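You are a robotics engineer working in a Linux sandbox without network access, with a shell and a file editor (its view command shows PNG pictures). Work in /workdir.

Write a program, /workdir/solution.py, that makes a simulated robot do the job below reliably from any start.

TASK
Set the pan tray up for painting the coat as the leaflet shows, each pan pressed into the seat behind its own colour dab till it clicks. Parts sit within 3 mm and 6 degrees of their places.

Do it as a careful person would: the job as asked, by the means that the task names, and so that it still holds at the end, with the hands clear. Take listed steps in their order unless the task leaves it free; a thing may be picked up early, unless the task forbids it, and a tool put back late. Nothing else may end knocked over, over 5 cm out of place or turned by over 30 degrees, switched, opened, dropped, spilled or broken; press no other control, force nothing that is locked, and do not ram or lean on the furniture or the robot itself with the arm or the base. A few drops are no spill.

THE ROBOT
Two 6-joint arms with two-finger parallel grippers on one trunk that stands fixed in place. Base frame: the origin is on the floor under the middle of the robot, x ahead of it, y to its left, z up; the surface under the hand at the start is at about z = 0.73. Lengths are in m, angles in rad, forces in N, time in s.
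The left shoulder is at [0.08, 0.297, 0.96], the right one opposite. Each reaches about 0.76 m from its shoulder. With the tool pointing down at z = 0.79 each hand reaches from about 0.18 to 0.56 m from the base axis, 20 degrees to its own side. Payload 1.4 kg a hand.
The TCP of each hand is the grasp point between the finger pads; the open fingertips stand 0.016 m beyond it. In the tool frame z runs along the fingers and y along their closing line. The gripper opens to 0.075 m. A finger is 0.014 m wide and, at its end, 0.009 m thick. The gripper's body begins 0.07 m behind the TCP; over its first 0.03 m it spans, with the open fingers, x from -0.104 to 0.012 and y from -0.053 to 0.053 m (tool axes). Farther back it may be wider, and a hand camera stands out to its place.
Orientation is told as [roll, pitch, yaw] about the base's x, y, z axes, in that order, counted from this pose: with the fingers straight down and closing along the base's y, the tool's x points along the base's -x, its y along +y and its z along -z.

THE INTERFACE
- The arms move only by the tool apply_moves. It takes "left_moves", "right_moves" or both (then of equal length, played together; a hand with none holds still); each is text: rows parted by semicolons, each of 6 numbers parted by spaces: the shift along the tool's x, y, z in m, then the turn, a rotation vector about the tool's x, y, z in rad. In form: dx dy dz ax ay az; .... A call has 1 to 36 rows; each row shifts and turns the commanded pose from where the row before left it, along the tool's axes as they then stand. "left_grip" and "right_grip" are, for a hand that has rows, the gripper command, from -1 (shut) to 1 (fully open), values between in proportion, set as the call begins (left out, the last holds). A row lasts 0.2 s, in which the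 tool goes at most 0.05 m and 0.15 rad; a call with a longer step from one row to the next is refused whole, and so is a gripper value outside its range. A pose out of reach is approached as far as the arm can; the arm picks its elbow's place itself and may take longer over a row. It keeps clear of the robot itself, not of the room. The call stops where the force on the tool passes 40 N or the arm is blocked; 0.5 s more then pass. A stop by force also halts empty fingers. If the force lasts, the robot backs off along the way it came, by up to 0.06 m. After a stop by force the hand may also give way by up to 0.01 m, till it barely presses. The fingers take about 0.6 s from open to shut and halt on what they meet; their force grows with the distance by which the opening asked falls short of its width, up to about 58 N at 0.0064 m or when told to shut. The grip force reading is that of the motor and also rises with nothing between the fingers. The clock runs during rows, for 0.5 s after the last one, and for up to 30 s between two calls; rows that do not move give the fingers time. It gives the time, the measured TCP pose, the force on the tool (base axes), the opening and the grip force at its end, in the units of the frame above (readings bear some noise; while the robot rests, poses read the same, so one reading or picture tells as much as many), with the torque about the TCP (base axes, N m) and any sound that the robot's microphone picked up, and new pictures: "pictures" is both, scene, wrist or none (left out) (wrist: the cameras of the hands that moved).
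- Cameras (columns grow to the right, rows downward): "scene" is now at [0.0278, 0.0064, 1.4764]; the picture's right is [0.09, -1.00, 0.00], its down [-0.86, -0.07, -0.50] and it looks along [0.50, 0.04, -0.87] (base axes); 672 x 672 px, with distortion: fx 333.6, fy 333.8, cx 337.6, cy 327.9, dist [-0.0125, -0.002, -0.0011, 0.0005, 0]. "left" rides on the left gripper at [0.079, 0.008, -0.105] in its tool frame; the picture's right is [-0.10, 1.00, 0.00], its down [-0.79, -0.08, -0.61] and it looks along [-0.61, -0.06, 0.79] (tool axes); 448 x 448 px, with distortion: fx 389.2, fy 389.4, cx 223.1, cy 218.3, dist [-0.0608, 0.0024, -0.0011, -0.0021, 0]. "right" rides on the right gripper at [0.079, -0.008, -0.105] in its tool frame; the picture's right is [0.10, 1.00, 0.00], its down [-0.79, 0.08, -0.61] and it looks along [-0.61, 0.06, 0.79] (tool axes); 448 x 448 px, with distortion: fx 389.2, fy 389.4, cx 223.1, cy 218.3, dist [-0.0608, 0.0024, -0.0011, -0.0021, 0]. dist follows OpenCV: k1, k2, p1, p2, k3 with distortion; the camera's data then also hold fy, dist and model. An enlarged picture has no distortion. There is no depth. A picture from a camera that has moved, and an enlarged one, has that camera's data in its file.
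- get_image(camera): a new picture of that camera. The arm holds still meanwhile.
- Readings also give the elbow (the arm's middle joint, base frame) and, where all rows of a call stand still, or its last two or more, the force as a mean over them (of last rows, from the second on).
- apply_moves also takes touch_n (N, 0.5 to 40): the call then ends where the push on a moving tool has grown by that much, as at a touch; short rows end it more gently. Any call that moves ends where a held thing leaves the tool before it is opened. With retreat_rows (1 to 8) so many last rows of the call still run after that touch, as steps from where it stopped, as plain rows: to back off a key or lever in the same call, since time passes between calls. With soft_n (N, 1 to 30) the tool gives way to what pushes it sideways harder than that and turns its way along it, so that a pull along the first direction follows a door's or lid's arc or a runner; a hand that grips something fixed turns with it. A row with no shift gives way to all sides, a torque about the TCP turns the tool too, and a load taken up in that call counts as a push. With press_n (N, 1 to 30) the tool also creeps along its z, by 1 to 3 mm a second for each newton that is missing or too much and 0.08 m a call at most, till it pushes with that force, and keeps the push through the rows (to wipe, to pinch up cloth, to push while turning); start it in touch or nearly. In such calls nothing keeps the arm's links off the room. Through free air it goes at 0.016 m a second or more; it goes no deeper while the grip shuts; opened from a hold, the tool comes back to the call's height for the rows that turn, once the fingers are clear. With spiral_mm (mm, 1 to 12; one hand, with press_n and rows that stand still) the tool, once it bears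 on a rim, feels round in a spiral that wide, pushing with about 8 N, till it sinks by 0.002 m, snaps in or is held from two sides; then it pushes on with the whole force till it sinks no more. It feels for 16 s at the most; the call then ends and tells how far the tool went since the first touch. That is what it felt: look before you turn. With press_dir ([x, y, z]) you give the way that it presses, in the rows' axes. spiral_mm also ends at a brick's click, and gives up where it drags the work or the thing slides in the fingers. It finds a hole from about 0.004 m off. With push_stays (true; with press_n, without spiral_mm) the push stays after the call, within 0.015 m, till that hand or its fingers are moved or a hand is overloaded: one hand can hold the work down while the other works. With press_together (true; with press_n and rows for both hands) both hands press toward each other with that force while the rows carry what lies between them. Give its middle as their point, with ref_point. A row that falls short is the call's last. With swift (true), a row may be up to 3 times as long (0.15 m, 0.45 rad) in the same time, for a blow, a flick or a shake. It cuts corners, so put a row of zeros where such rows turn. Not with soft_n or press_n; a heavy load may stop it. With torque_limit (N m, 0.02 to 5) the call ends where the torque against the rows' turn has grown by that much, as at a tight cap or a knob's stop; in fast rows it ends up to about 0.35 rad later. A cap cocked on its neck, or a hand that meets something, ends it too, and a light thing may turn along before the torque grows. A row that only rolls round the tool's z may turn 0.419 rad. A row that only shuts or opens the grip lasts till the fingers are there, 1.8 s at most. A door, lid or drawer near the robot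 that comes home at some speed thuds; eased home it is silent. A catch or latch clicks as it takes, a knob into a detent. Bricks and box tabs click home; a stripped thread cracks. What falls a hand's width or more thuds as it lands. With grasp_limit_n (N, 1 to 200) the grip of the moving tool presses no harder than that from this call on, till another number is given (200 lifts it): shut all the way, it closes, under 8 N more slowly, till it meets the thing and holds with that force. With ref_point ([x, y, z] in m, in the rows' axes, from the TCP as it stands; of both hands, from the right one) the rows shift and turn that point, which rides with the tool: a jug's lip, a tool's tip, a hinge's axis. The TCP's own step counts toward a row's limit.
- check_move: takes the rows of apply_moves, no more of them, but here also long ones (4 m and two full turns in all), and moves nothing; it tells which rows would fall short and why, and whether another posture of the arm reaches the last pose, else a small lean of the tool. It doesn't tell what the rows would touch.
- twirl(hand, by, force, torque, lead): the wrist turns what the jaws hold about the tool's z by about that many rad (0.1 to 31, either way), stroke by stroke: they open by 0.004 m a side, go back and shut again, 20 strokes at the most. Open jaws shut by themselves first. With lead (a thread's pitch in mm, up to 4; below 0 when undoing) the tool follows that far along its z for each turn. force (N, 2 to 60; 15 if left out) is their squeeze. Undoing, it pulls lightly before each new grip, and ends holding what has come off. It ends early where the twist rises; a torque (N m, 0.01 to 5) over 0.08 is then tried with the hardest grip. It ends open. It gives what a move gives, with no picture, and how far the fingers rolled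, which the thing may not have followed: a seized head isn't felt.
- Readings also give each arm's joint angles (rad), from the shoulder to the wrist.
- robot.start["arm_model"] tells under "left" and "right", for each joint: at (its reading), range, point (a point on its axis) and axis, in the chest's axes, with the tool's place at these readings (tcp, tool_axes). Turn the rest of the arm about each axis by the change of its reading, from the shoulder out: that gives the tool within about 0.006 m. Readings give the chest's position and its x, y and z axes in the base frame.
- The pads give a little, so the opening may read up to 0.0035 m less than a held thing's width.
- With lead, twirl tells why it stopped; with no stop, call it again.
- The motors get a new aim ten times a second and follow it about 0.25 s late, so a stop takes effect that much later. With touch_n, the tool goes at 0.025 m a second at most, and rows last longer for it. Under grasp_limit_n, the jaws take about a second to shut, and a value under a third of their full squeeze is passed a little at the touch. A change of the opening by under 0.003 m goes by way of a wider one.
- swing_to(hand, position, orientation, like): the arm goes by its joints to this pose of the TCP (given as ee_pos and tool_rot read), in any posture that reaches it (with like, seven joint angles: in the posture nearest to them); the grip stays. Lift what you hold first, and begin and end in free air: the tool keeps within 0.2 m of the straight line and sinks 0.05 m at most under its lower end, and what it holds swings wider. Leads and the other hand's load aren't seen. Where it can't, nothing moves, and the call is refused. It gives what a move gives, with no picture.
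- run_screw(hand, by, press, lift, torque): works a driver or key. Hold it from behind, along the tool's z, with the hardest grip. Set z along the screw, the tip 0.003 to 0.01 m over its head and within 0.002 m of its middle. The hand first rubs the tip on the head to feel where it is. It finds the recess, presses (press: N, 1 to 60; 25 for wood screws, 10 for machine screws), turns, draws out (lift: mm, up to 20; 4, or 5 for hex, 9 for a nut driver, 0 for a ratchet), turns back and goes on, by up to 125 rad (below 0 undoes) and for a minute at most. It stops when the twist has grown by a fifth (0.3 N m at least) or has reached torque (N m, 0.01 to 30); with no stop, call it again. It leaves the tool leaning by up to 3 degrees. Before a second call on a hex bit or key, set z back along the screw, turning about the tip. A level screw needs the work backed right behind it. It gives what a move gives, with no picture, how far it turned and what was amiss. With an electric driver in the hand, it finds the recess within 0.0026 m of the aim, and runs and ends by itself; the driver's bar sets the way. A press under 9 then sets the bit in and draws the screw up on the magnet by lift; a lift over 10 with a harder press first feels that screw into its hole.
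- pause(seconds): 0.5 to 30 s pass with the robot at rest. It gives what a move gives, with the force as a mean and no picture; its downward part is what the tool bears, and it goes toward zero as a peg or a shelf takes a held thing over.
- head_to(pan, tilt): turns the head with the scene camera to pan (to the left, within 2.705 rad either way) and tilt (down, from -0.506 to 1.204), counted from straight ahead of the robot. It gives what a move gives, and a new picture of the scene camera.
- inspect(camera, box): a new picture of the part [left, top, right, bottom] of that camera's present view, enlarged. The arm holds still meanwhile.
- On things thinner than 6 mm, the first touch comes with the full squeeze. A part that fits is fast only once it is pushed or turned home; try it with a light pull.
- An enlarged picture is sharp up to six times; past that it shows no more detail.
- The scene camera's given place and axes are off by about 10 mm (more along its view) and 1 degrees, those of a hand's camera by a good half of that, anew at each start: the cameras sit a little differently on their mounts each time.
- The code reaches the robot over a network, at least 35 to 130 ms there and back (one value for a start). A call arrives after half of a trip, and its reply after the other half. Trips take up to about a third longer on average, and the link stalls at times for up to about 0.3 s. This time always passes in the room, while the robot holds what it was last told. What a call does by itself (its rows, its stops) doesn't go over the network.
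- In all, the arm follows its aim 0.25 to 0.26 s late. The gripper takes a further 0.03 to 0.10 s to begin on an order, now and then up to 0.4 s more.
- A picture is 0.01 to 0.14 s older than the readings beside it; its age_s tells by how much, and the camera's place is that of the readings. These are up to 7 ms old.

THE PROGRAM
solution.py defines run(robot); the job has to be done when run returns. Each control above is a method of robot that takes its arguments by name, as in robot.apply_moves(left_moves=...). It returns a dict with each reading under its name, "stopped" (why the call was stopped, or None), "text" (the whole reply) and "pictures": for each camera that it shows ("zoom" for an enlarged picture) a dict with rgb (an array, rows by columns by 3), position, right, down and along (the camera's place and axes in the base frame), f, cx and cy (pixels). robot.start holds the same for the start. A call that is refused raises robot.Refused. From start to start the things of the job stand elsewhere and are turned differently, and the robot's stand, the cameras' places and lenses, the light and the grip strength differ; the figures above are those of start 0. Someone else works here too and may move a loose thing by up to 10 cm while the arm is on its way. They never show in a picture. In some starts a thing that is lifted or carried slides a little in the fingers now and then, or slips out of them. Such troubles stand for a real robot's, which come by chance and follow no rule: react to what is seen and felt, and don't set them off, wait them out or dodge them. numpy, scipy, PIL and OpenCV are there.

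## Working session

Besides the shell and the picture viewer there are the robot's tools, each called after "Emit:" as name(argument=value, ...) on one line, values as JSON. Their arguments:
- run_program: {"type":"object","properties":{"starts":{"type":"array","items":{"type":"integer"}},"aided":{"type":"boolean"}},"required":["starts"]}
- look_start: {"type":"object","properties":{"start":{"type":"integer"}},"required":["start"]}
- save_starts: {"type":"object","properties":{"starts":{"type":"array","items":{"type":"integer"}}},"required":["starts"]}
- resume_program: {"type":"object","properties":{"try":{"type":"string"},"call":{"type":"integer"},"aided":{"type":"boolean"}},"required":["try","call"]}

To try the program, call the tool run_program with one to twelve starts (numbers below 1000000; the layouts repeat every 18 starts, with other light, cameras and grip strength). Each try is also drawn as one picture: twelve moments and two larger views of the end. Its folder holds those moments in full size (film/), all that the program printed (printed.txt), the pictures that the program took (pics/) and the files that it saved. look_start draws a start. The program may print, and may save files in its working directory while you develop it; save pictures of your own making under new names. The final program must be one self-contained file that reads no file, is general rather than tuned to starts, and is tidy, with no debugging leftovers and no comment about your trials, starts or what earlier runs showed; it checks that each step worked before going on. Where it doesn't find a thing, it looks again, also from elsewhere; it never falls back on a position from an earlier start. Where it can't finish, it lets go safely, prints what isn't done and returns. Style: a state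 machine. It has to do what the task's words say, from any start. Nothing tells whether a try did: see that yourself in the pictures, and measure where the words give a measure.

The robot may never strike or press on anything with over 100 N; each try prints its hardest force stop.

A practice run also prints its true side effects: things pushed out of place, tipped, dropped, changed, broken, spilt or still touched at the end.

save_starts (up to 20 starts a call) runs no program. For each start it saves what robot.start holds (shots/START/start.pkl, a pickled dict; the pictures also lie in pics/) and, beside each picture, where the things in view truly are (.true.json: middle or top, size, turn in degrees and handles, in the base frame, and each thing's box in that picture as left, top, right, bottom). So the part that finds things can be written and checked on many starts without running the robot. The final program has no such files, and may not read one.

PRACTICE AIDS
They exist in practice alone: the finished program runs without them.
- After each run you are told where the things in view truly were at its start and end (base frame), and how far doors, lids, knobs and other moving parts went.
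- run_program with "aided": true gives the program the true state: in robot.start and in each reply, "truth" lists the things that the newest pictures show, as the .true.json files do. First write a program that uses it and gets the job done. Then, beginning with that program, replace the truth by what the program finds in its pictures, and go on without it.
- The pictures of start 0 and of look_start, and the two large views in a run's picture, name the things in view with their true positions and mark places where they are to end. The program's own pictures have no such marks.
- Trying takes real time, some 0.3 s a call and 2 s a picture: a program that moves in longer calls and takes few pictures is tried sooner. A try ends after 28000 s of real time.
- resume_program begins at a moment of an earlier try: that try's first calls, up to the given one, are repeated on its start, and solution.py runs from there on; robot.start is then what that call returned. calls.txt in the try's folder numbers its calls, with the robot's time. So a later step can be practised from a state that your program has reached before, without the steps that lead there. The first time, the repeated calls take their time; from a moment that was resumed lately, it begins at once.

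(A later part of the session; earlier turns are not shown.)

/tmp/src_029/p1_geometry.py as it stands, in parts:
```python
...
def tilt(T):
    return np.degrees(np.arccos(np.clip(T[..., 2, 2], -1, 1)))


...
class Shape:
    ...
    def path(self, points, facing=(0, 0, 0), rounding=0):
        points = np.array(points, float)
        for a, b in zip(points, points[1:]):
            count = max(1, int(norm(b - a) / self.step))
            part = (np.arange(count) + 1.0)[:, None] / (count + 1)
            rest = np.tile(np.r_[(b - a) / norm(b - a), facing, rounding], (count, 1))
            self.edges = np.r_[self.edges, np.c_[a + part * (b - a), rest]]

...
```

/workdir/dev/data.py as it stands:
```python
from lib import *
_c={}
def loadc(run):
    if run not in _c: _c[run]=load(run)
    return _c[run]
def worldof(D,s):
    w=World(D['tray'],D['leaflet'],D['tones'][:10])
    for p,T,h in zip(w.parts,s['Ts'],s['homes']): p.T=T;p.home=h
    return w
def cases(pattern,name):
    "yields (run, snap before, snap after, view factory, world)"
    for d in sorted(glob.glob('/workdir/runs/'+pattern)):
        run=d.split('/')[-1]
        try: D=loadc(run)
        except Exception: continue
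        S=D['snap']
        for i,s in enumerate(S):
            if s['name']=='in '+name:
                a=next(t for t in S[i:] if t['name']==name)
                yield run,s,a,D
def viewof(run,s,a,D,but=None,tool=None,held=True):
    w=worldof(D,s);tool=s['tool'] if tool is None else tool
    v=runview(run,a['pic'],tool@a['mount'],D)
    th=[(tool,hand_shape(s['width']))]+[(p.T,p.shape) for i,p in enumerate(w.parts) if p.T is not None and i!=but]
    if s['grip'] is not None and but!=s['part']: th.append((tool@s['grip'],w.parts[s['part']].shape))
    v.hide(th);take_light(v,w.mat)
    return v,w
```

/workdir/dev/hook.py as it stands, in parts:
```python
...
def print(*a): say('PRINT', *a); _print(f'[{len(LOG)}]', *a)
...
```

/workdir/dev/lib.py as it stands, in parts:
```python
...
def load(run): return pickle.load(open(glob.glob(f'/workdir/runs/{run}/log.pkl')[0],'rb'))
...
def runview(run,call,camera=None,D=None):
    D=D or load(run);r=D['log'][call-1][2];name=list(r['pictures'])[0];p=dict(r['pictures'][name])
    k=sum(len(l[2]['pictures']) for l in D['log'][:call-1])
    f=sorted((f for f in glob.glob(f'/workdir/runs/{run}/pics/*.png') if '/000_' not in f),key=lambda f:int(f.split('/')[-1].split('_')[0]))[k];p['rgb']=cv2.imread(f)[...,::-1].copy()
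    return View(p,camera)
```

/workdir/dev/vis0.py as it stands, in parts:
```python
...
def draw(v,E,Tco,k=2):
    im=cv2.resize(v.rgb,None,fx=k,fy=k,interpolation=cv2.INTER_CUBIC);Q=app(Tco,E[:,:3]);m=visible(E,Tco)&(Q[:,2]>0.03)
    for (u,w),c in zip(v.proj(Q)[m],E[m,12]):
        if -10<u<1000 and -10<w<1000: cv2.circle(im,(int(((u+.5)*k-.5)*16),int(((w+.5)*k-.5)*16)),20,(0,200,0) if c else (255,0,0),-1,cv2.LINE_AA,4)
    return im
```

Emit:
run_program(starts=[148,149,150,151,152,153,154,155,156,157,158,159])

```text
start 148: the program ran to its end; ended at 1192 s after 718 calls; force stops 0; side effects: none; picture: runs/039_start148/film.png
truly, at the start (base frame, m): mixing dish middle [0.577, -0.28, 0.747], turned -4.0 degrees; black brush rest middle [0.408, -0.086, 0.75], turned -52.0 degrees; blue sable brush middle [0.426, -0.272, 0.751], turned -180.0 degrees; yellow sable brush middle [0.486, -0.272, 0.751], turned -180.0 degrees; olive green pan middle [0.42, 0.285, 0.745], turned -90.0 degrees; ultramarine blue pan middle [0.42, 0.227, 0.745], turned -90.0 degrees; lemon yellow pan middle [0.407, 0.17, 0.745], turned -169.0 degrees; crimson red pan middle [0.495, 0.285, 0.745], turned -90.0 degrees; chestnut orange pan middle [0.495, 0.227, 0.745], turned -90.0 degrees; rose pink pan middle [0.51, 0.162, 0.745], turned -157.0 degrees; white pan middle [0.57, 0.285, 0.745], turned -90.0 degrees; black pan middle [0.57, 0.227, 0.745], turned -90.0 degrees; violet pan middle [0.584, 0.162, 0.745], turned -49.0 degrees; umber brown pan middle [0.655, 0.269, 0.745], turned -76.0 degrees; pan tray work mat middle [0.54, -0.02, 0.742], turned -90.0 degrees; pan tray middle [0.55, -0.02, 0.755], turned -90.0 degrees
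truly, at the end (base frame, m): steel dipper middle [0.619, -0.117, 0.764], turned 36.0 degrees; steel dipper middle [0.559, -0.118, 0.764], turned -50.0 degrees; mixing dish middle [0.491, -0.118, 0.758], turned 7.0 degrees; black brush rest middle [0.487, 0.032, 0.761], turned 90.0 degrees; blue sable brush middle [0.501, 0.005, 0.77], turned -178.0 degrees; yellow sable brush middle [0.473, 0.005, 0.77], turned 0.0 degrees; olive green pan middle [0.554, 0.014, 0.756], turned -90.0 degrees; ultramarine blue pan middle [0.554, 0.051, 0.756], turned -90.0 degrees; lemon yellow pan middle [0.618, 0.051, 0.756], turned -90.0 degrees; crimson red pan middle [0.618, -0.023, 0.756], turned 90.0 degrees; chestnut orange pan middle [0.618, 0.014, 0.756], turned -90.0 degrees; rose pink pan middle [0.618, -0.06, 0.756], turned 90.0 degrees; white pan middle [0.618, 0.088, 0.756], turned -90.0 degrees; black pan middle [0.554, -0.06, 0.756], turned -90.0 degrees; violet pan middle [0.554, 0.088, 0.756], turned -91.0 degrees; umber brown pan middle [0.554, -0.023, 0.756], turned -90.0 degrees
real 2096 cpu 235 calls 718 catches 10 pops 2

start 149: the program ran to its end; ended at 951 s after 576 calls; force stops 0; side effects: none; picture: runs/039_start149/film.png
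truly, at the start (base frame, m): steel dipper middle [0.363, -0.085, 0.751], turned -172.0 degrees; mixing dish middle [0.586, -0.115, 0.747], turned -40.0 degrees; blue sable brush middle [0.426, -0.172, 0.751], turned -180.0 degrees; yellow sable brush middle [0.486, -0.172, 0.751], turned -180.0 degrees; olive green pan middle [0.42, 0.385, 0.745], turned -90.0 degrees; ultramarine blue pan middle [0.419, 0.336, 0.745], turned 31.0 degrees; lemon yellow pan middle [0.42, 0.269, 0.745], turned -90.0 degrees; crimson red pan middle [0.495, 0.385, 0.745], turned -90.0 degrees; chestnut orange pan middle [0.495, 0.327, 0.745], turned -90.0 degrees; rose pink pan middle [0.495, 0.269, 0.745], turned -90.0 degrees; white pan middle [0.57, 0.385, 0.745], turned -90.0 degrees; black pan middle [0.585, 0.322, 0.745], turned 147.0 degrees; violet pan middle [0.57, 0.269, 0.745], turned -90.0 degrees; umber brown pan middle [0.657, 0.397, 0.745], turned -26.0 degrees; pan tray work mat middle [0.54, 0.08, 0.742], turned -90.0 degrees; pan tray middle [0.55, 0.08, 0.755], turned -90.0 degrees
truly, at the end (base frame, m): steel dipper middle [0.559, -0.018, 0.764], turned 94.0 degrees; steel dipper middle [0.825, -0.238, 0.749], turned -23.0 degrees; mixing dish middle [0.491, -0.017, 0.758], turned -13.0 degrees; black brush rest middle [0.487, 0.133, 0.761], turned -90.0 degrees; blue sable brush middle [0.501, 0.103, 0.77], turned 180.0 degrees; yellow sable brush middle [0.473, 0.104, 0.77], turned 0.0 degrees; olive green pan middle [0.554, 0.114, 0.756], turned -90.0 degrees; ultramarine blue pan middle [0.554, 0.151, 0.756], turned 90.0 degrees; lemon yellow pan middle [0.618, 0.151, 0.756], turned -90.0 degrees; crimson red pan middle [0.618, 0.077, 0.756], turned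 -90.0 degrees; chestnut orange pan middle [0.618, 0.114, 0.756], turned -90.0 degrees; rose pink pan middle [0.618, 0.04, 0.756], turned -90.0 degrees; white pan middle [0.618, 0.188, 0.756], turned -89.0 degrees; black pan middle [0.554, 0.04, 0.756], turned 90.0 degrees; violet pan middle [0.554, 0.188, 0.756], turned -90.0 degrees; umber brown pan middle [0.554, 0.077, 0.756], turned -90.0 degrees
[342] back dipper: it has slipped from the fingers
[346] back dipper: no hand can get hold of it
[348] back dipper: no hand can get hold of it
[350] back dipper: no hand can get hold of it
[576] Not done: back dipper is not in its place.
real 1842 cpu 257 calls 576 catches 10 pops 0

start 150: the program ran to its end; ended at 984 s after 621 calls; force stops 0; side effects: none; picture: runs/039_start150/film.png
truly, at the start (base frame, m): steel dipper middle [0.327, -0.02, 0.753], turned 159.0 degrees; mixing dish middle [0.309, -0.178, 0.745], turned 150.0 degrees; blue sable brush middle [0.376, -0.172, 0.751], turned -180.0 degrees; yellow sable brush middle [0.436, -0.172, 0.751], turned -180.0 degrees; olive green pan middle [0.37, 0.385, 0.745], turned -90.0 degrees; ultramarine blue pan middle [0.37, 0.327, 0.745], turned -90.0 degrees; lemon yellow pan middle [0.37, 0.269, 0.745], turned -90.0 degrees; crimson red pan middle [0.445, 0.385, 0.745], turned -90.0 degrees; chestnut orange pan middle [0.445, 0.327, 0.745], turned -90.0 degrees; rose pink pan middle [0.445, 0.269, 0.745], turned -90.0 degrees; white pan middle [0.52, 0.385, 0.745], turned -90.0 degrees; black pan middle [0.533, 0.34, 0.745], turned 92.0 degrees; violet pan middle [0.53, 0.255, 0.745], turned 43.0 degrees; umber brown pan middle [0.6, 0.365, 0.745], turned 120.0 degrees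; pan tray work mat middle [0.49, 0.08, 0.742], turned -90.0 degrees; pan tray middle [0.5, 0.08, 0.755], turned -90.0 degrees
truly, at the end (base frame, m): steel dipper middle [0.509, -0.018, 0.764], turned 83.0 degrees; steel dipper middle [0.569, -0.018, 0.764], turned 35.0 degrees; mixing dish middle [0.441, -0.018, 0.758], turned -141.0 degrees; black brush rest middle [0.437, 0.133, 0.761], turned -90.0 degrees; blue sable brush middle [0.45, 0.104, 0.77], turned -180.0 degrees; yellow sable brush middle [0.422, 0.104, 0.77], turned 0.0 degrees; olive green pan middle [0.504, 0.114, 0.756], turned 90.0 degrees; ultramarine blue pan middle [0.504, 0.151, 0.756], turned 90.0 degrees; lemon yellow pan middle [0.568, 0.151, 0.756], turned -90.0 degrees; crimson red pan middle [0.568, 0.077, 0.756], turned -90.0 degrees; chestnut orange pan middle [0.568, 0.114, 0.756], turned -90.0 degrees; rose pink pan middle [0.568, 0.04, 0.756], turned -90.0 degrees; white pan middle [0.568, 0.188, 0.756], turned -90.0 degrees; black pan middle [0.504, 0.04, 0.756], turned 90.0 degrees; violet pan middle [0.504, 0.188, 0.756], turned 90.0 degrees; umber brown pan middle [0.504, 0.077, 0.756], turned 90.0 degrees
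[545] blue brush: it does not sit in its seat
real 1776 cpu 165 calls 621 catches 10 pops 0

start 151: the program ran to its end; ended at 924 s after 544 calls; force stops 0; side effects: none; picture: runs/039_start151/film.png
truly, at the start (base frame, m): steel dipper middle [0.493, -0.221, 0.753], turned 47.0 degrees; mixing dish middle [0.399, -0.184, 0.747], turned 64.0 degrees; black brush rest middle [0.294, -0.34, 0.746], turned 141.0 degrees; blue sable brush middle [0.276, -0.222, 0.751], turned 180.0 degrees; yellow sable brush middle [0.336, -0.222, 0.751], turned 180.0 degrees; olive green pan middle [0.27, 0.335, 0.745], turned -90.0 degrees; ultramarine blue pan middle [0.263, 0.288, 0.745], turned 127.0 degrees; lemon yellow pan middle [0.27, 0.219, 0.745], turned -90.0 degrees; crimson red pan middle [0.345, 0.335, 0.745], turned -90.0 degrees; chestnut orange pan middle [0.345, 0.277, 0.745], turned -90.0 degrees; rose pink pan middle [0.345, 0.219, 0.745], turned -90.0 degrees; white pan middle [0.42, 0.335, 0.745], turned -90.0 degrees; black pan middle [0.42, 0.277, 0.745], turned -90.0 degrees; violet pan middle [0.42, 0.219, 0.745], turned -90.0 degrees; umber brown pan middle [0.5, 0.353, 0.745], turned 51.0 degrees; pan tray middle [0.4, 0.03, 0.755], turned -90.0 degrees
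truly, at the end (base frame, m): steel dipper middle [0.409, -0.068, 0.764], turned 121.0 degrees; steel dipper middle [0.468, -0.068, 0.764], turned -88.0 degrees; mixing dish middle [0.34, -0.068, 0.758], turned 76.0 degrees; black brush rest middle [0.336, 0.082, 0.761], turned -90.0 degrees; blue sable brush middle [0.35, 0.055, 0.77], turned -179.0 degrees; yellow sable brush middle [0.321, 0.054, 0.77], turned -179.0 degrees; olive green pan middle [0.404, 0.064, 0.756], turned 90.0 degrees; ultramarine blue pan middle [0.404, 0.101, 0.756], turned 90.0 degrees; lemon yellow pan middle [0.468, 0.101, 0.756], turned -90.0 degrees; crimson red pan middle [0.468, 0.027, 0.756], turned 90.0 degrees; chestnut orange pan middle [0.468, 0.064, 0.756], turned -90.0 degrees; rose pink pan middle [0.468, -0.01, 0.756], turned -90.0 degrees; white pan middle [0.468, 0.138, 0.756], turned -90.0 degrees; black pan middle [0.404, -0.01, 0.756], turned -90.0 degrees; violet pan middle [0.404, 0.138, 0.756], turned -90.0 degrees; umber brown pan middle [0.404, 0.027, 0.756], turned 90.0 degrees
real 1805 cpu 214 calls 544 catches 10 pops 0

start 152: the program ran to its end; ended at 1057 s after 627 calls; force stops 0; side effects: none; picture: runs/039_start152/film.png
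truly, at the start (base frame, m): steel dipper middle [0.293, -0.107, 0.753], turned 134.0 degrees; mixing dish middle [0.276, -0.194, 0.747], turned -170.0 degrees; black brush rest middle [0.453, -0.267, 0.75], turned 48.0 degrees; blue sable brush middle [0.326, -0.272, 0.751], turned -180.0 degrees; yellow sable brush middle [0.386, -0.272, 0.751], turned -180.0 degrees; olive green pan middle [0.32, 0.285, 0.745], turned -90.0 degrees; ultramarine blue pan middle [0.34, 0.239, 0.745], turned -22.0 degrees; lemon yellow pan middle [0.32, 0.169, 0.745], turned -90.0 degrees; crimson red pan middle [0.395, 0.285, 0.745], turned -90.0 degrees; chestnut orange pan middle [0.395, 0.227, 0.745], turned -90.0 degrees; rose pink pan middle [0.395, 0.169, 0.745], turned -90.0 degrees; white pan middle [0.453, 0.285, 0.745], turned -120.0 degrees; black pan middle [0.47, 0.227, 0.745], turned -90.0 degrees; violet pan middle [0.457, 0.163, 0.745], turned -40.0 degrees; umber brown pan middle [0.545, 0.285, 0.745], turned -90.0 degrees; pan tray middle [0.45, -0.02, 0.755], turned -90.0 degrees
truly, at the end (base frame, m): steel dipper middle [0.519, -0.117, 0.764], turned 60.0 degrees; steel dipper middle [0.459, -0.118, 0.764], turned 176.0 degrees; mixing dish middle [0.391, -0.117, 0.758], turned -49.0 degrees; black brush rest middle [0.386, 0.033, 0.761], turned 90.0 degrees; blue sable brush middle [0.401, 0.005, 0.77], turned -179.0 degrees; yellow sable brush middle [0.372, 0.005, 0.77], turned -180.0 degrees; olive green pan middle [0.454, 0.014, 0.756], turned -90.0 degrees; ultramarine blue pan middle [0.454, 0.051, 0.756], turned -90.0 degrees; lemon yellow pan middle [0.518, 0.051, 0.756], turned -90.0 degrees; crimson red pan middle [0.518, -0.023, 0.756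], turned 90.0 degrees; chestnut orange pan middle [0.518, 0.014, 0.756], turned -90.0 degrees; rose pink pan middle [0.518, -0.06, 0.756], turned 90.0 degrees; white pan middle [0.518, 0.088, 0.756], turned -90.0 degrees; black pan middle [0.454, -0.06, 0.756], turned -90.0 degrees; violet pan middle [0.454, 0.088, 0.756], turned -90.0 degrees; umber brown pan middle [0.454, -0.023, 0.756], turned -90.0 degrees
real 1973 cpu 242 calls 627 catches 10 pops 1

start 153: the program ran to its end; ended at 858 s after 517 calls; force stops 0; side effects: none; picture: runs/039_start153/film.png
truly, at the start (base frame, m): steel dipper middle [0.57, -0.277, 0.751], turned -136.0 degrees; steel dipper middle [0.654, -0.168, 0.745], turned -135.0 degrees; mixing dish middle [0.514, -0.134, 0.747], turned -19.0 degrees; black brush rest middle [0.482, -0.264, 0.75], turned 12.0 degrees; blue sable brush middle [0.326, -0.172, 0.751], turned -180.0 degrees; yellow sable brush middle [0.386, -0.172, 0.751], turned -180.0 degrees; olive green pan middle [0.32, 0.385, 0.745], turned -90.0 degrees; ultramarine blue pan middle [0.32, 0.327, 0.745], turned -90.0 degrees; lemon yellow pan middle [0.32, 0.269, 0.745], turned -90.0 degrees; crimson red pan middle [0.395, 0.385, 0.745], turned -90.0 degrees; chestnut orange pan middle [0.395, 0.327, 0.745], turned -90.0 degrees; rose pink pan middle [0.41, 0.282, 0.745], turned 103.0 degrees; white pan middle [0.47, 0.385, 0.745], turned -90.0 degrees; black pan middle [0.484, 0.345, 0.745], turned 83.0 degrees; violet pan middle [0.47, 0.269, 0.745], turned -90.0 degrees; umber brown pan middle [0.545, 0.385, 0.745], turned -90.0 degrees
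truly, at the end (base frame, m): steel dipper middle [0.458, -0.017, 0.764], turned -29.0 degrees; steel dipper middle [0.518, -0.018, 0.764], turned -123.0 degrees; mixing dish middle [0.39, -0.018, 0.758], turned 172.0 degrees; black brush rest middle [0.386, 0.133, 0.761], turned 90.0 degrees; blue sable brush middle [0.401, 0.104, 0.77], turned -180.0 degrees; yellow sable brush middle [0.373, 0.105, 0.77], turned -177.0 degrees; olive green pan middle [0.454, 0.114, 0.756], turned 89.0 degrees; ultramarine blue pan middle [0.454, 0.151, 0.756], turned 89.0 degrees; lemon yellow pan middle [0.518, 0.151, 0.756], turned -90.0 degrees; crimson red pan middle [0.518, 0.077, 0.756], turned 90.0 degrees; chestnut orange pan middle [0.518, 0.114, 0.756], turned 90.0 degrees; rose pink pan middle [0.518, 0.04, 0.756], turned 89.0 degrees; white pan middle [0.518, 0.188, 0.756], turned 90.0 degrees; black pan middle [0.454, 0.04, 0.756], turned -91.0 degrees; violet pan middle [0.454, 0.188, 0.756], turned -91.0 degrees; umber brown pan middle [0.454, 0.077, 0.756], turned -90.0 degrees
real 1534 cpu 141 calls 517 catches 10 pops 0

start 154: the program ran to its end; ended at 1335 s after 816 calls; force stops 0; side effects: none; picture: runs/039_start154/film.png
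truly, at the start (base frame, m): steel dipper middle [0.504, -0.439, 0.745], turned 32.0 degrees; steel dipper middle [0.674, -0.279, 0.75], turned 72.0 degrees; mixing dish middle [0.304, -0.248, 0.744], turned -92.0 degrees; blue sable brush middle [0.376, -0.272, 0.751], turned 180.0 degrees; yellow sable brush middle [0.436, -0.272, 0.751], turned 180.0 degrees; olive green pan middle [0.37, 0.285, 0.745], turned -90.0 degrees; ultramarine blue pan middle [0.37, 0.227, 0.745], turned -90.0 degrees; lemon yellow pan middle [0.37, 0.169, 0.745], turned -90.0 degrees; crimson red pan middle [0.445, 0.285, 0.745], turned -90.0 degrees; chestnut orange pan middle [0.431, 0.218, 0.745], turned 158.0 degrees; rose pink pan middle [0.445, 0.169, 0.745], turned -90.0 degrees; white pan middle [0.52, 0.285, 0.745], turned -90.0 degrees; black pan middle [0.52, 0.227, 0.745], turned -90.0 degrees; violet pan middle [0.531, 0.179, 0.745], turned -52.0 degrees; umber brown pan middle [0.613, 0.277, 0.745], turned 38.0 degrees; pan tray middle [0.5, -0.02, 0.755], turned -90.0 degrees
truly, at the end (base frame, m): steel dipper middle [0.508, -0.118, 0.764], turned -117.0 degrees; steel dipper middle [0.569, -0.118, 0.764], turned -177.0 degrees; mixing dish middle [0.441, -0.118, 0.758], turned -5.0 degrees; black brush rest middle [0.436, 0.032, 0.761], turned 90.0 degrees; blue sable brush middle [0.451, 0.005, 0.77], turned -180.0 degrees; yellow sable brush middle [0.422, 0.003, 0.77], turned -180.0 degrees; olive green pan middle [0.504, 0.014, 0.756], turned -90.0 degrees; ultramarine blue pan middle [0.504, 0.051, 0.756], turned -89.0 degrees; lemon yellow pan middle [0.568, 0.051, 0.756], turned -90.0 degrees; crimson red pan middle [0.568, -0.023, 0.756], turned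 90.0 degrees; chestnut orange pan middle [0.568, 0.014, 0.756], turned 90.0 degrees; rose pink pan middle [0.568, -0.06, 0.756], turned 90.0 degrees; white pan middle [0.568, 0.088, 0.756], turned -90.0 degrees; black pan middle [0.504, -0.06, 0.756], turned -90.0 degrees; violet pan middle [0.504, 0.088, 0.756], turned -91.0 degrees; umber brown pan middle [0.504, -0.023, 0.756], turned 90.0 degrees
[774] yellow brush: it does not sit in its seat
real 2587 cpu 345 calls 816 catches 10 pops 1

start 155: the program ran to its end; ended at 1255 s after 798 calls; force stops 0; side effects: none; picture: runs/039_start155/film.png
truly, at the start (base frame, m): steel dipper middle [0.355, -0.067, 0.749], turned -158.0 degrees; steel dipper middle [0.356, -0.26, 0.749], turned -42.0 degrees; mixing dish middle [0.555, -0.174, 0.747], turned -150.0 degrees; blue sable brush middle [0.426, -0.222, 0.751], turned -180.0 degrees; yellow sable brush middle [0.486, -0.222, 0.751], turned -180.0 degrees; olive green pan middle [0.42, 0.335, 0.745], turned -90.0 degrees; ultramarine blue pan middle [0.415, 0.286, 0.745], turned 160.0 degrees; lemon yellow pan middle [0.402, 0.22, 0.745], turned 152.0 degrees; crimson red pan middle [0.495, 0.335, 0.745], turned -90.0 degrees; chestnut orange pan middle [0.495, 0.277, 0.745], turned -90.0 degrees; rose pink pan middle [0.495, 0.219, 0.745], turned -90.0 degrees; white pan middle [0.559, 0.355, 0.745], turned -104.0 degrees; black pan middle [0.57, 0.277, 0.745], turned -90.0 degrees; violet pan middle [0.558, 0.229, 0.745], turned -71.0 degrees; umber brown pan middle [0.645, 0.335, 0.745], turned -90.0 degrees; pan tray work mat middle [0.54, 0.03, 0.742], turned -90.0 degrees
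truly, at the end (base frame, m): steel dipper middle [0.559, -0.068, 0.764], turned 106.0 degrees; steel dipper middle [0.619, -0.068, 0.764], turned -97.0 degrees; mixing dish middle [0.491, -0.068, 0.758], turned -146.0 degrees; black brush rest middle [0.487, 0.083, 0.761], turned 90.0 degrees; blue sable brush middle [0.501, 0.054, 0.77], turned -1.0 degrees; yellow sable brush middle [0.473, 0.055, 0.77], turned -1.0 degrees; olive green pan middle [0.554, 0.064, 0.756], turned -90.0 degrees; ultramarine blue pan middle [0.554, 0.101, 0.756], turned 90.0 degrees; lemon yellow pan middle [0.618, 0.101, 0.756], turned 90.0 degrees; crimson red pan middle [0.618, 0.027, 0.756], turned -90.0 degrees; chestnut orange pan middle [0.618, 0.064, 0.756], turned -90.0 degrees; rose pink pan middle [0.618, -0.01, 0.756], turned -89.0 degrees; white pan middle [0.618, 0.138, 0.756], turned -90.0 degrees; black pan middle [0.554, -0.01, 0.756], turned -90.0 degrees; violet pan middle [0.554, 0.138, 0.756], turned -90.0 degrees; umber brown pan middle [0.554, 0.027, 0.756], turned -90.0 degrees
[211] pan 3 of the back row: it does not go into its seat
real 2373 cpu 304 calls 798 catches 10 pops 1

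start 156: the program ran to its end; ended at 1016 s after 588 calls; force stops 0; side effects: none; picture: runs/039_start156/film.png
truly, at the start (base frame, m): steel dipper middle [0.459, -0.219, 0.753], turned -73.0 degrees; mixing dish middle [0.389, -0.334, 0.744], turned 60.0 degrees; black brush rest middle [0.258, -0.35, 0.742], turned -137.0 degrees; blue sable brush middle [0.226, -0.222, 0.751], turned -180.0 degrees; yellow sable brush middle [0.286, -0.222, 0.751], turned -180.0 degrees; olive green pan middle [0.22, 0.335, 0.745], turned -90.0 degrees; ultramarine blue pan middle [0.22, 0.277, 0.745], turned -90.0 degrees; lemon yellow pan middle [0.22, 0.219, 0.745], turned -90.0 degrees; crimson red pan middle [0.295, 0.335, 0.745], turned -90.0 degrees; chestnut orange pan middle [0.295, 0.277, 0.745], turned -90.0 degrees; rose pink pan middle [0.276, 0.231, 0.745], turned 47.0 degrees; white pan middle [0.37, 0.335, 0.745], turned -90.0 degrees; black pan middle [0.37, 0.277, 0.745], turned -90.0 degrees; violet pan middle [0.37, 0.219, 0.745], turned -90.0 degrees; umber brown pan middle [0.427, 0.315, 0.745], turned 136.0 degrees; pan tray middle [0.35, 0.03, 0.755], turned -90.0 degrees
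truly, at the end (base frame, m): steel dipper middle [0.418, -0.068, 0.764], turned 153.0 degrees; steel dipper middle [0.358, -0.068, 0.765], turned -97.0 degrees; mixing dish middle [0.29, -0.067, 0.758], turned -78.0 degrees; black brush rest middle [0.286, 0.083, 0.761], turned -90.0 degrees; blue sable brush middle [0.3, 0.055, 0.77], turned -1.0 degrees; yellow sable brush middle [0.272, 0.056, 0.77], turned -180.0 degrees; olive green pan middle [0.354, 0.064, 0.756], turned -90.0 degrees; ultramarine blue pan middle [0.354, 0.101, 0.756], turned -90.0 degrees; lemon yellow pan middle [0.418, 0.101, 0.756], turned -90.0 degrees; crimson red pan middle [0.418, 0.027, 0.756], turned 90.0 degrees; chestnut orange pan middle [0.418, 0.064, 0.756], turned 90.0 degrees; rose pink pan middle [0.418, -0.01, 0.756], turned -90.0 degrees; white pan middle [0.418, 0.138, 0.756], turned -90.0 degrees; black pan middle [0.354, -0.01, 0.756], turned -90.0 degrees; violet pan middle [0.354, 0.138, 0.756], turned -90.0 degrees; umber brown pan middle [0.354, 0.027, 0.756], turned 90.0 degrees
[415] mixing dish: it sits badly in the fingers
real 1845 cpu 192 calls 588 catches 10 pops 0

start 157: the program ran to its end; ended at 1014 s after 556 calls; force stops 0; side effects: none; picture: runs/039_start157/film.png
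truly, at the start (base frame, m): steel dipper middle [0.397, -0.154, 0.753], turned -24.0 degrees; steel dipper middle [0.209, -0.164, 0.75], turned -55.0 degrees; mixing dish middle [0.503, -0.32, 0.739], turned -2.0 degrees; black brush rest middle [0.39, -0.29, 0.747], turned 10.0 degrees; blue sable brush middle [0.276, -0.172, 0.751], turned 180.0 degrees; yellow sable brush middle [0.336, -0.172, 0.751], turned 180.0 degrees; olive green pan middle [0.27, 0.385, 0.745], turned -90.0 degrees; ultramarine blue pan middle [0.27, 0.327, 0.745], turned -90.0 degrees; lemon yellow pan middle [0.27, 0.269, 0.745], turned -90.0 degrees; crimson red pan middle [0.345, 0.385, 0.745], turned -90.0 degrees; chestnut orange pan middle [0.345, 0.327, 0.745], turned -90.0 degrees; rose pink pan middle [0.33, 0.267, 0.745], turned -99.0 degrees; white pan middle [0.42, 0.385, 0.745], turned -90.0 degrees; black pan middle [0.431, 0.327, 0.745], turned -159.0 degrees; violet pan middle [0.42, 0.269, 0.745], turned -90.0 degrees; umber brown pan middle [0.488, 0.392, 0.745], turned -138.0 degrees
truly, at the end (base frame, m): steel dipper middle [0.469, -0.018, 0.764], turned -175.0 degrees; steel dipper middle [0.408, -0.018, 0.764], turned 51.0 degrees; mixing dish middle [0.34, -0.017, 0.758], turned 50.0 degrees; black brush rest middle [0.336, 0.133, 0.761], turned 90.0 degrees; blue sable brush middle [0.35, 0.105, 0.77], turned -180.0 degrees; yellow sable brush middle [0.322, 0.105, 0.77], turned -179.0 degrees; olive green pan middle [0.404, 0.114, 0.756], turned 90.0 degrees; ultramarine blue pan middle [0.404, 0.151, 0.756], turned 89.0 degrees; lemon yellow pan middle [0.468, 0.151, 0.756], turned -90.0 degrees; crimson red pan middle [0.468, 0.077, 0.756], turned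 90.0 degrees; chestnut orange pan middle [0.468, 0.114, 0.756], turned 90.0 degrees; rose pink pan middle [0.468, 0.04, 0.756], turned 90.0 degrees; white pan middle [0.468, 0.188, 0.756], turned -91.0 degrees; black pan middle [0.404, 0.04, 0.756], turned 90.0 degrees; violet pan middle [0.404, 0.188, 0.756], turned -90.0 degrees; umber brown pan middle [0.404, 0.077, 0.756], turned 89.0 degrees
real 1919 cpu 242 calls 556 catches 10 pops 0

start 158: the program ran to its end; ended at 1366 s after 807 calls; force stops 0; side effects: none; picture: runs/039_start158/film.png
truly, at the start (base frame, m): steel dipper middle [0.368, -0.314, 0.745], turned 19.0 degrees; steel dipper middle [0.686, -0.198, 0.745], turned -43.0 degrees; mixing dish middle [0.275, 0.055, 0.747], turned -51.0 degrees; black brush rest middle [0.574, -0.169, 0.75], turned -24.0 degrees; blue sable brush middle [0.326, -0.172, 0.751], turned 180.0 degrees; yellow sable brush middle [0.386, -0.172, 0.751], turned 180.0 degrees; olive green pan middle [0.32, 0.385, 0.745], turned -90.0 degrees; ultramarine blue pan middle [0.32, 0.327, 0.745], turned -90.0 degrees; lemon yellow pan middle [0.32, 0.269, 0.745], turned -90.0 degrees; crimson red pan middle [0.395, 0.385, 0.745], turned -90.0 degrees; chestnut orange pan middle [0.395, 0.327, 0.745], turned -90.0 degrees; rose pink pan middle [0.395, 0.269, 0.745], turned -90.0 degrees; white pan middle [0.47, 0.385, 0.745], turned -90.0 degrees; black pan middle [0.47, 0.327, 0.745], turned -90.0 degrees; violet pan middle [0.47, 0.269, 0.745], turned -90.0 degrees; umber brown pan middle [0.545, 0.385, 0.745], turned -90.0 degrees
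truly, at the end (base frame, m): steel dipper middle [0.459, -0.018, 0.764], turned 137.0 degrees; steel dipper middle [0.519, -0.018, 0.764], turned -65.0 degrees; mixing dish middle [0.391, -0.019, 0.758], turned -35.0 degrees; black brush rest middle [0.387, 0.133, 0.761], turned 90.0 degrees; blue sable brush middle [0.401, 0.104, 0.77], turned -180.0 degrees; yellow sable brush middle [0.372, 0.105, 0.77], turned -177.0 degrees; olive green pan middle [0.454, 0.114, 0.756], turned 89.0 degrees; ultramarine blue pan middle [0.454, 0.151, 0.756], turned 90.0 degrees; lemon yellow pan middle [0.518, 0.151, 0.756], turned -90.0 degrees; crimson red pan middle [0.518, 0.077, 0.756], turned -90.0 degrees; chestnut orange pan middle [0.518, 0.114, 0.756], turned 90.0 degrees; rose pink pan middle [0.518, 0.04, 0.756], turned -90.0 degrees; white pan middle [0.518, 0.188, 0.756], turned 90.0 degrees; black pan middle [0.454, 0.04, 0.756], turned 90.0 degrees; violet pan middle [0.454, 0.188, 0.756], turned -90.0 degrees; umber brown pan middle [0.454, 0.077, 0.756], turned -90.0 degrees
real 2797 cpu 406 calls 807 catches 10 pops 1

start 159: the program ran to its end; ended at 1143 s after 654 calls; force stops 0; side effects: none; picture: runs/039_start159/film.png
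truly, at the start (base frame, m): mixing dish middle [0.608, -0.202, 0.747], turned -81.0 degrees; black brush rest middle [0.397, -0.095, 0.75], turned 64.0 degrees; blue sable brush middle [0.426, -0.222, 0.751], turned -180.0 degrees; yellow sable brush middle [0.486, -0.222, 0.751], turned -180.0 degrees; olive green pan middle [0.42, 0.335, 0.745], turned -90.0 degrees; ultramarine blue pan middle [0.42, 0.277, 0.745], turned -90.0 degrees; lemon yellow pan middle [0.417, 0.207, 0.745], turned 53.0 degrees; crimson red pan middle [0.495, 0.335, 0.745], turned -90.0 degrees; chestnut orange pan middle [0.475, 0.275, 0.745], turned 52.0 degrees; rose pink pan middle [0.495, 0.219, 0.745], turned -90.0 degrees; white pan middle [0.551, 0.335, 0.745], turned -148.0 degrees; black pan middle [0.57, 0.277, 0.745], turned -90.0 degrees; violet pan middle [0.57, 0.219, 0.745], turned -90.0 degrees; umber brown pan middle [0.645, 0.335, 0.745], turned -90.0 degrees; pan tray work mat middle [0.54, 0.03, 0.742], turned -90.0 degrees; pan tray middle [0.55, 0.03, 0.755], turned -90.0 degrees
truly, at the end (base frame, m): steel dipper middle [0.684, -0.406, 0.749], turned 87.0 degrees; steel dipper middle [0.558, -0.068, 0.764], turned -35.0 degrees; mixing dish middle [0.491, -0.068, 0.758], turned 145.0 degrees; black brush rest middle [0.487, 0.083, 0.761], turned 90.0 degrees; blue sable brush middle [0.501, 0.055, 0.77], turned -1.0 degrees; yellow sable brush middle [0.473, 0.055, 0.77], turned 180.0 degrees; olive green pan middle [0.554, 0.064, 0.756], turned -90.0 degrees; ultramarine blue pan middle [0.554, 0.101, 0.756], turned -91.0 degrees; lemon yellow pan middle [0.618, 0.101, 0.756], turned 90.0 degrees; crimson red pan middle [0.618, 0.027, 0.756], turned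 -90.0 degrees; chestnut orange pan middle [0.618, 0.064, 0.756], turned 90.0 degrees; rose pink pan middle [0.618, -0.01, 0.756], turned 90.0 degrees; white pan middle [0.619, 0.138, 0.756], turned -90.0 degrees; black pan middle [0.554, -0.01, 0.756], turned -90.0 degrees; violet pan middle [0.555, 0.138, 0.756], turned -90.0 degrees; umber brown pan middle [0.554, 0.027, 0.756], turned -90.0 degrees
[377] back dipper: no hand can get hold of it
[379] back dipper: no hand can get hold of it
[381] back dipper: no hand can get hold of it
[616] yellow brush: it does not sit in its seat
[654] Not done: back dipper is not in its place.
real 2240 cpu 312 calls 654 catches 10 pops 0
```

```bash
cd /workdir; grep -n -A28 "== back dipper" runs/039_start149/trace.txt | head -60 | cut -c1-220; echo ------; head -4 runs/039_start159/trace.txt | cut -c1-250; grep -n -B3 -A12 "dipper" runs/039_start159/trace.txt | head -70 | cut -c1-220
```

```text
147:[331 t510.5] == back dipper at [ 753. -237.  745.] tilt 1: right c43.3 w4/28 lean 49,0 slack 31,42 via [382.  -6. 753.]
148-[333 t518.3]   spot 0.66 d [ 1.5 -3.   3.8  0.7 -2.5 -0. ] err [-28.1 -11.6  -2.9   2.9  -4.2   0.8]
149-[336 t522.6]   spot 0.70 d [ 1.3  0.9 -0.3  0.1 -0.   0. ] err [-27.  -10.8  -3.1   2.9  -4.4   0.8]
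150-[342 t529.5]   feel
151-[342 t529.5] PRINT back dipper: it has slipped from the fingers
152-[343 t531.0]   recover
153-[346 t537.7] survey tray [530.56  76.18] 0.83  missing [] doubted []
154-[346 t537.7]   choose
155-[346 t537.7] PRINT back dipper: no hand can get hold of it
156-[346 t537.7]   recover
157-[348 t537.7] survey tray [530.56  76.18] 0.83  missing [] doubted []
158-[348 t537.7]   choose
159-[348 t537.7] PRINT back dipper: no hand can get hold of it
160-[348 t537.7]   recover
161-[350 t537.7] survey tray [530.56  76.18] 0.83  missing [] doubted []
162-[350 t537.7]   choose
163-[350 t537.7] PRINT back dipper: no hand can get hold of it
164-[350 t537.7]   recover
165-[352 t537.7] survey tray [530.56  76.18] 0.83  missing [] doubted []
166-[352 t537.7] == front dipper at [345. -93. 751.] tilt 23: right c9.1 w38/52 lean 23,30 slack 26,60 
167-[354 t590.8]   spot 0.82 d [-1.1 -3.6  4.2  0.   0.  -0. ] err [-27.  -12.7   2.1   2.5  -2.9   0.8]
168-[356 t593.9]   spot 0.87 d [-0.7 -0.8 -1.2  0.   0.2 -0.1] err [-27.  -12.8   1.6   2.5  -2.9   0.8]
169-[361 t600.8]   feel 0.69 w 37.7 grip-plan [ 0.   0.7  0.7 -0.9 -0.9  0.5]
170-[363 t607.3]   feel 0.80 w 37.7 grip-plan [ 0.4  0.7  0.7 -0.9 -2.3  0.5]
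171-[363 t607.3]   bearing 0.89 d [-0.6 -0.8  1.8 -0.5 -0.1  0.5] off [-0.3  2.  24.   0.2 -1.3 -0. ] lead [0. 0. 0.]
172-[365 t610.6]   feel 0.83 w 37.7 grip-plan [ 0.5  0.7  0.5 -1.  -2.5  0.5]
173-[365 t610.6]   bearing 0.88 d [ 0.2  0.1  0.  -0.1 -0.1 -0.1] off [-0.2 -0.9 10.8  0.  -0.6  0. ] lead [0.3 1.  0.5]
174-[378 t625.0]   sink 13 miss [ 0.8  0.7 -0.4] lead [ -4.6  -2.  -16.4] Fz 5.0
175-[379 t625.8]   feel 0.80 w 37.7 grip-plan [ 0.4  0.7  0.4 -1.  -2.6  0.5]
------
[7 t6.1] start tray [572.33  25.25] 0.96 leaflet [0.96, 0.83, 0.69] missing [] doubted []
[7 t6.1]   choose
[9 t45.4]   bearing 0.93 d [ 24.5 -12.3  -1.4  -1.3   2.    0.5] 
[9 t45.4]   mount [0.45 9.59 4.3 ]
168-[367 t594.0]   pressed: clicked True eased False
169-[371 t599.1]   bearing 0.95 d [-1.1 -1.  -0.2  0.1  0.   0.1] 
170-[371 t599.1]   check 0.84 off [-0.1 -0.1 -1.3  2.2 -0.5  0.2] home True
171:[372 t609.9] == back dipper at [ 741. -332.  750.] tilt 20: right c29.4 w38/52 lean 42,60 slack -19,52 via [423.  87. 753.]
172-[374 t617.7]   spot 0.77 d [0. 0. 0. 0. 0. 0.] err [29.5 -7.3 -6.7 -2.2  2.1  0.8]
173-[377 t626.4] survey tray [572.33  25.25] 0.83  missing [] doubted []
174-[377 t626.4]   choose
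175:[377 t626.4] PRINT back dipper: no hand can get hold of it
176-[377 t626.4]   recover
177-[379 t626.4] survey tray [572.33  25.25] 0.83  missing [] doubted []
178-[379 t626.4]   choose
179:[379 t626.4] PRINT back dipper: no hand can get hold of it
180-[379 t626.4]   recover
181-[381 t626.4] survey tray [572.33  25.25] 0.83  missing [] doubted []
182-[381 t626.4]   choose
183:[381 t626.4] PRINT back dipper: no hand can get hold of it
184-[381 t626.4]   recover
185-[383 t626.4] survey tray [572.33  25.25] 0.83  missing [] doubted []
186:[383 t626.4] == front dipper at [ 564. -407.  745.] tilt 1: right c4.6 w38/52 lean 19,20 slack 38,3 
187-[385 t672.6]   spot 0.82 d [ 0.   0.   0.1  0.  -0.  -0. ] err [29.7 -7.7 -5.4 -1.9  2.   0.6]
188-[388 t678.6] survey tray [572.33  25.25] 0.83  missing [] doubted []
189:[388 t678.6] == front dipper at [ 564. -407.  745.] tilt 1: right c4.6 w38/52 lean 19,20 slack 47,3 
190-[390 t689.8]   spot 0.79 d [-6.6 11.5  0.7  2.   1.  -0. ] err [26.1 -2.1 -4.4  0.1  3.   0.7]
191-[394 t695.1]   spot 0.74 d [ 0.1  2.3 -0.2  0.2  0.   0. ] err [26.4 -0.3 -4.6  0.3  3.   0.7]
192-[401 t704.0]   feel 0.88 w 37.7 grip-plan [-0.5 -0.2 -1.   0.5 -0.2 -0.2]
193-[403 t709.7]   feel 0.81 w 37.7 grip-plan [-0.4 -0.2 -1.1  0.5 -0.3 -0.2]
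194-[403 t709.7]   bearing 0.87 d [-1.9 -0.4 -0.8 -0.   0.3 -0.1] off [ 1.1 -3.2 25.5 -0.1 -0.9  0. ] lead [0. 0. 0.]
195-[406 t714.5]   feel 0.83 w 37.7 grip-plan [-0.4 -0.2 -0.9  0.5 -1.9 -0.2]
196-[406 t714.5]   bearing 0.86 d [ 0.4 -0.7 -0.  -0.  -0.1 -0.1] off [-0.5 -1.3  9.1  0.7 -1.1 -0. ] lead [1.5 0.7 1.7]
197-[419 t729.5]   sink 13 miss [ 0.6  1.  -1.4] lead [ -3.9  -2.5 -15.9] Fz 4.4
198-[420 t730.3]   feel 0.86 w 37.7 grip-plan [-0.3 -0.2 -0.9  0.5 -2.1 -0.2]
199-[420 t730.3]   bearing 0.87 d [ 0.  -0.   1.4  0.  -0.   0.1] off [ 0.7  1.   0.2  0.2 -0.7 -0. ] lead [ -3.9  -2.5 -15.9]
200-[421 t733.1]   pressed: clicked False eased False
201-[425 t737.9]   bearing 0.90 d [-0.9  1.  -2.3  0.1 -0.1 -0. ] 
--
335-[651 t1136.5]   choose
336-[654 t1143.3] survey tray [572.33  25.25] 0.78  missing [] doubted []
337-[654 t1143.3]   choose
338:[654 t1143.3] PRINT Not done: back dipper is not in its place.
339-[654 t1143.3]   finish
```

View /workdir/runs/039_start159/film.png

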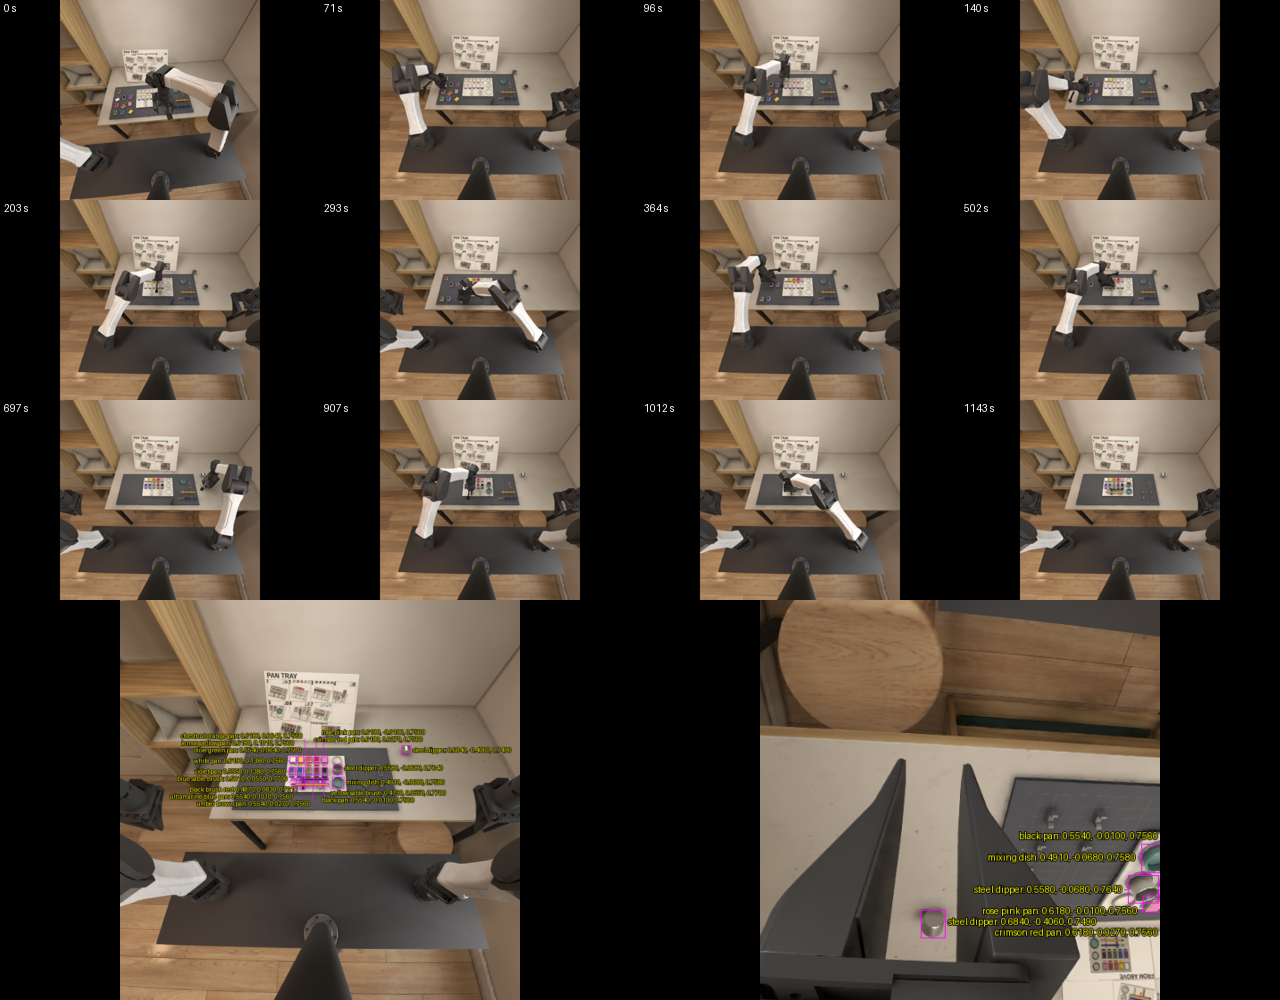

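```bash
cd /workdir; ls runs/039_start149/ov_03[3-4]* runs/039_start159/ov_037* runs/039_start159/ov_0007*; python3 - <<'EOF'
import sys; sys.path.insert(0,'/workdir/dev')
from data import *
D=load('039_start149')
for i in range(331,346):
    n,a,r=D['log'][i]
    print(i+1,n,{k:(v if 'moves' not in k else v.count(';')+1) for k,v in a.items()},r.get('right_ee_pos'),r.get('right_width'),r.get('right_finger_force'),r.get('right_contact_force'),r.get('heard'),r.get('stopped'))
ims=[]
for c in (333,336,342):
    ims.append(draw(runview('039_start149',c,None,D),[],k=1.5))
D2=load('039_start159')
ims.append(draw(runview('039_start159',374,None,D2),[],k=1.5))
cv2.imwrite('/tmp/a.jpg',np.vstack([np.hstack(ims[:2]),np.hstack(ims[2:])])[...,::-1])
for run,DD,c in (('149',D,346),('159',D2,377)):
    s=[s for s in DD['snap'] if s['name']=='survey' and s['call']==c][0]
    print(run,s['Ts'][10].round(2),tilt(s['Ts'][10]))
EOF
```

```text
runs/039_start149/ov_0330_check.jpg
runs/039_start149/ov_0330_tray.jpg
runs/039_start149/ov_0333_spot.jpg
runs/039_start149/ov_0336_spot.jpg
runs/039_start149/ov_0346_survey0.jpg
runs/039_start149/ov_0346_survey1.jpg
runs/039_start149/ov_0348_survey0.jpg
runs/039_start149/ov_0348_survey1.jpg
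runs/039_start159/ov_0007_start0.jpg
runs/039_start159/ov_0007_start1.jpg
runs/039_start159/ov_0371_check.jpg
runs/039_start159/ov_0371_tray.jpg
runs/039_start159/ov_0374_spot.jpg
runs/039_start159/ov_0377_survey0.jpg
runs/039_start159/ov_0377_survey1.jpg
runs/039_start159/ov_0379_survey0.jpg
runs/039_start159/ov_0379_survey1.jpg
332 apply_moves {'right_moves': 30, 'right_grip': -0.2666666666666667} [0.7477, -0.2387, 0.8073] 0.027 0.2 [-7.8, -2.2, 1.4] None None
333 apply_moves {'pictures': 'wrist', 'right_moves': 1} [0.7477, -0.2391, 0.8074] 0.027 0.2 [0.1, -0.3, 0.8] None None
334 apply_moves {'right_moves': 5} [0.7313, -0.2379, 0.7734] 0.027 0.0 [0.1, 0.3, 0.6] None None
335 apply_moves {'right_moves': 2} [0.7285, -0.2379, 0.7698] 0.027 0.1 [1.4, 0.3, -0.5] None None
336 apply_moves {'pictures': 'wrist', 'right_moves': 1} [0.7284, -0.2379, 0.7694] 0.027 0.2 [0.9, -0.1, -0.5] None None
337 apply_moves {'right_moves': 3} [0.7446, -0.2363, 0.7686] 0.027 0.0 [-2.5, -0.4, -0.4] None None
338 apply_moves {'right_moves': 2} [0.7446, -0.2365, 0.7647] 0.027 0.1 [0.4, 0.2, 0.6] None None
339 apply_moves {'right_moves': 2} [0.7442, -0.2364, 0.756] 0.027 0.0 [-2.5, -0.5, 1.5] None None
340 apply_moves {'right_moves': 1, 'right_grip': -1.0} [0.7463, -0.2369, 0.7582] 0.0 39.0 [-0.5, -0.4, 0.0] None None
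341 apply_moves {'right_moves': 3} [0.742, -0.237, 0.7611] 0.0 39.1 [2.5, -0.2, -0.9] None None
342 apply_moves {'pictures': 'wrist', 'right_moves': 1} [0.742, -0.237, 0.7611] 0.0 38.5 [2.0, 0.0, -0.9] None None
343 apply_moves {'right_moves': 5} [0.742, -0.2377, 0.7925] 0.0 39.1 [0.3, 0.1, -0.9] None None
344 apply_moves {'right_moves': 30} [0.2398, -0.4493, 0.9879] 0.0 39.0 [0.7, -1.0, -0.1] None None
345 inspect {'camera': 'scene', 'box': [121, 165, 391, 435]} None None None None None None
346 inspect {'camera': 'scene', 'box': [274, 154, 544, 424]} None None None None None None
149 [[  -0.09    0.      1.    808.25]
 [   1.      0.      0.09 -237.61]
 [  -0.      1.     -0.    748.96]
 [   0.      0.      0.      1.  ]] 90.0618427353958
159 [[   0.07   -0.      1.    702.62]
 [   1.      0.     -0.07 -412.05]
 [   0.      1.      0.    748.97]
 [   0.      0.      0.      1.  ]] 89.94950151143969
```

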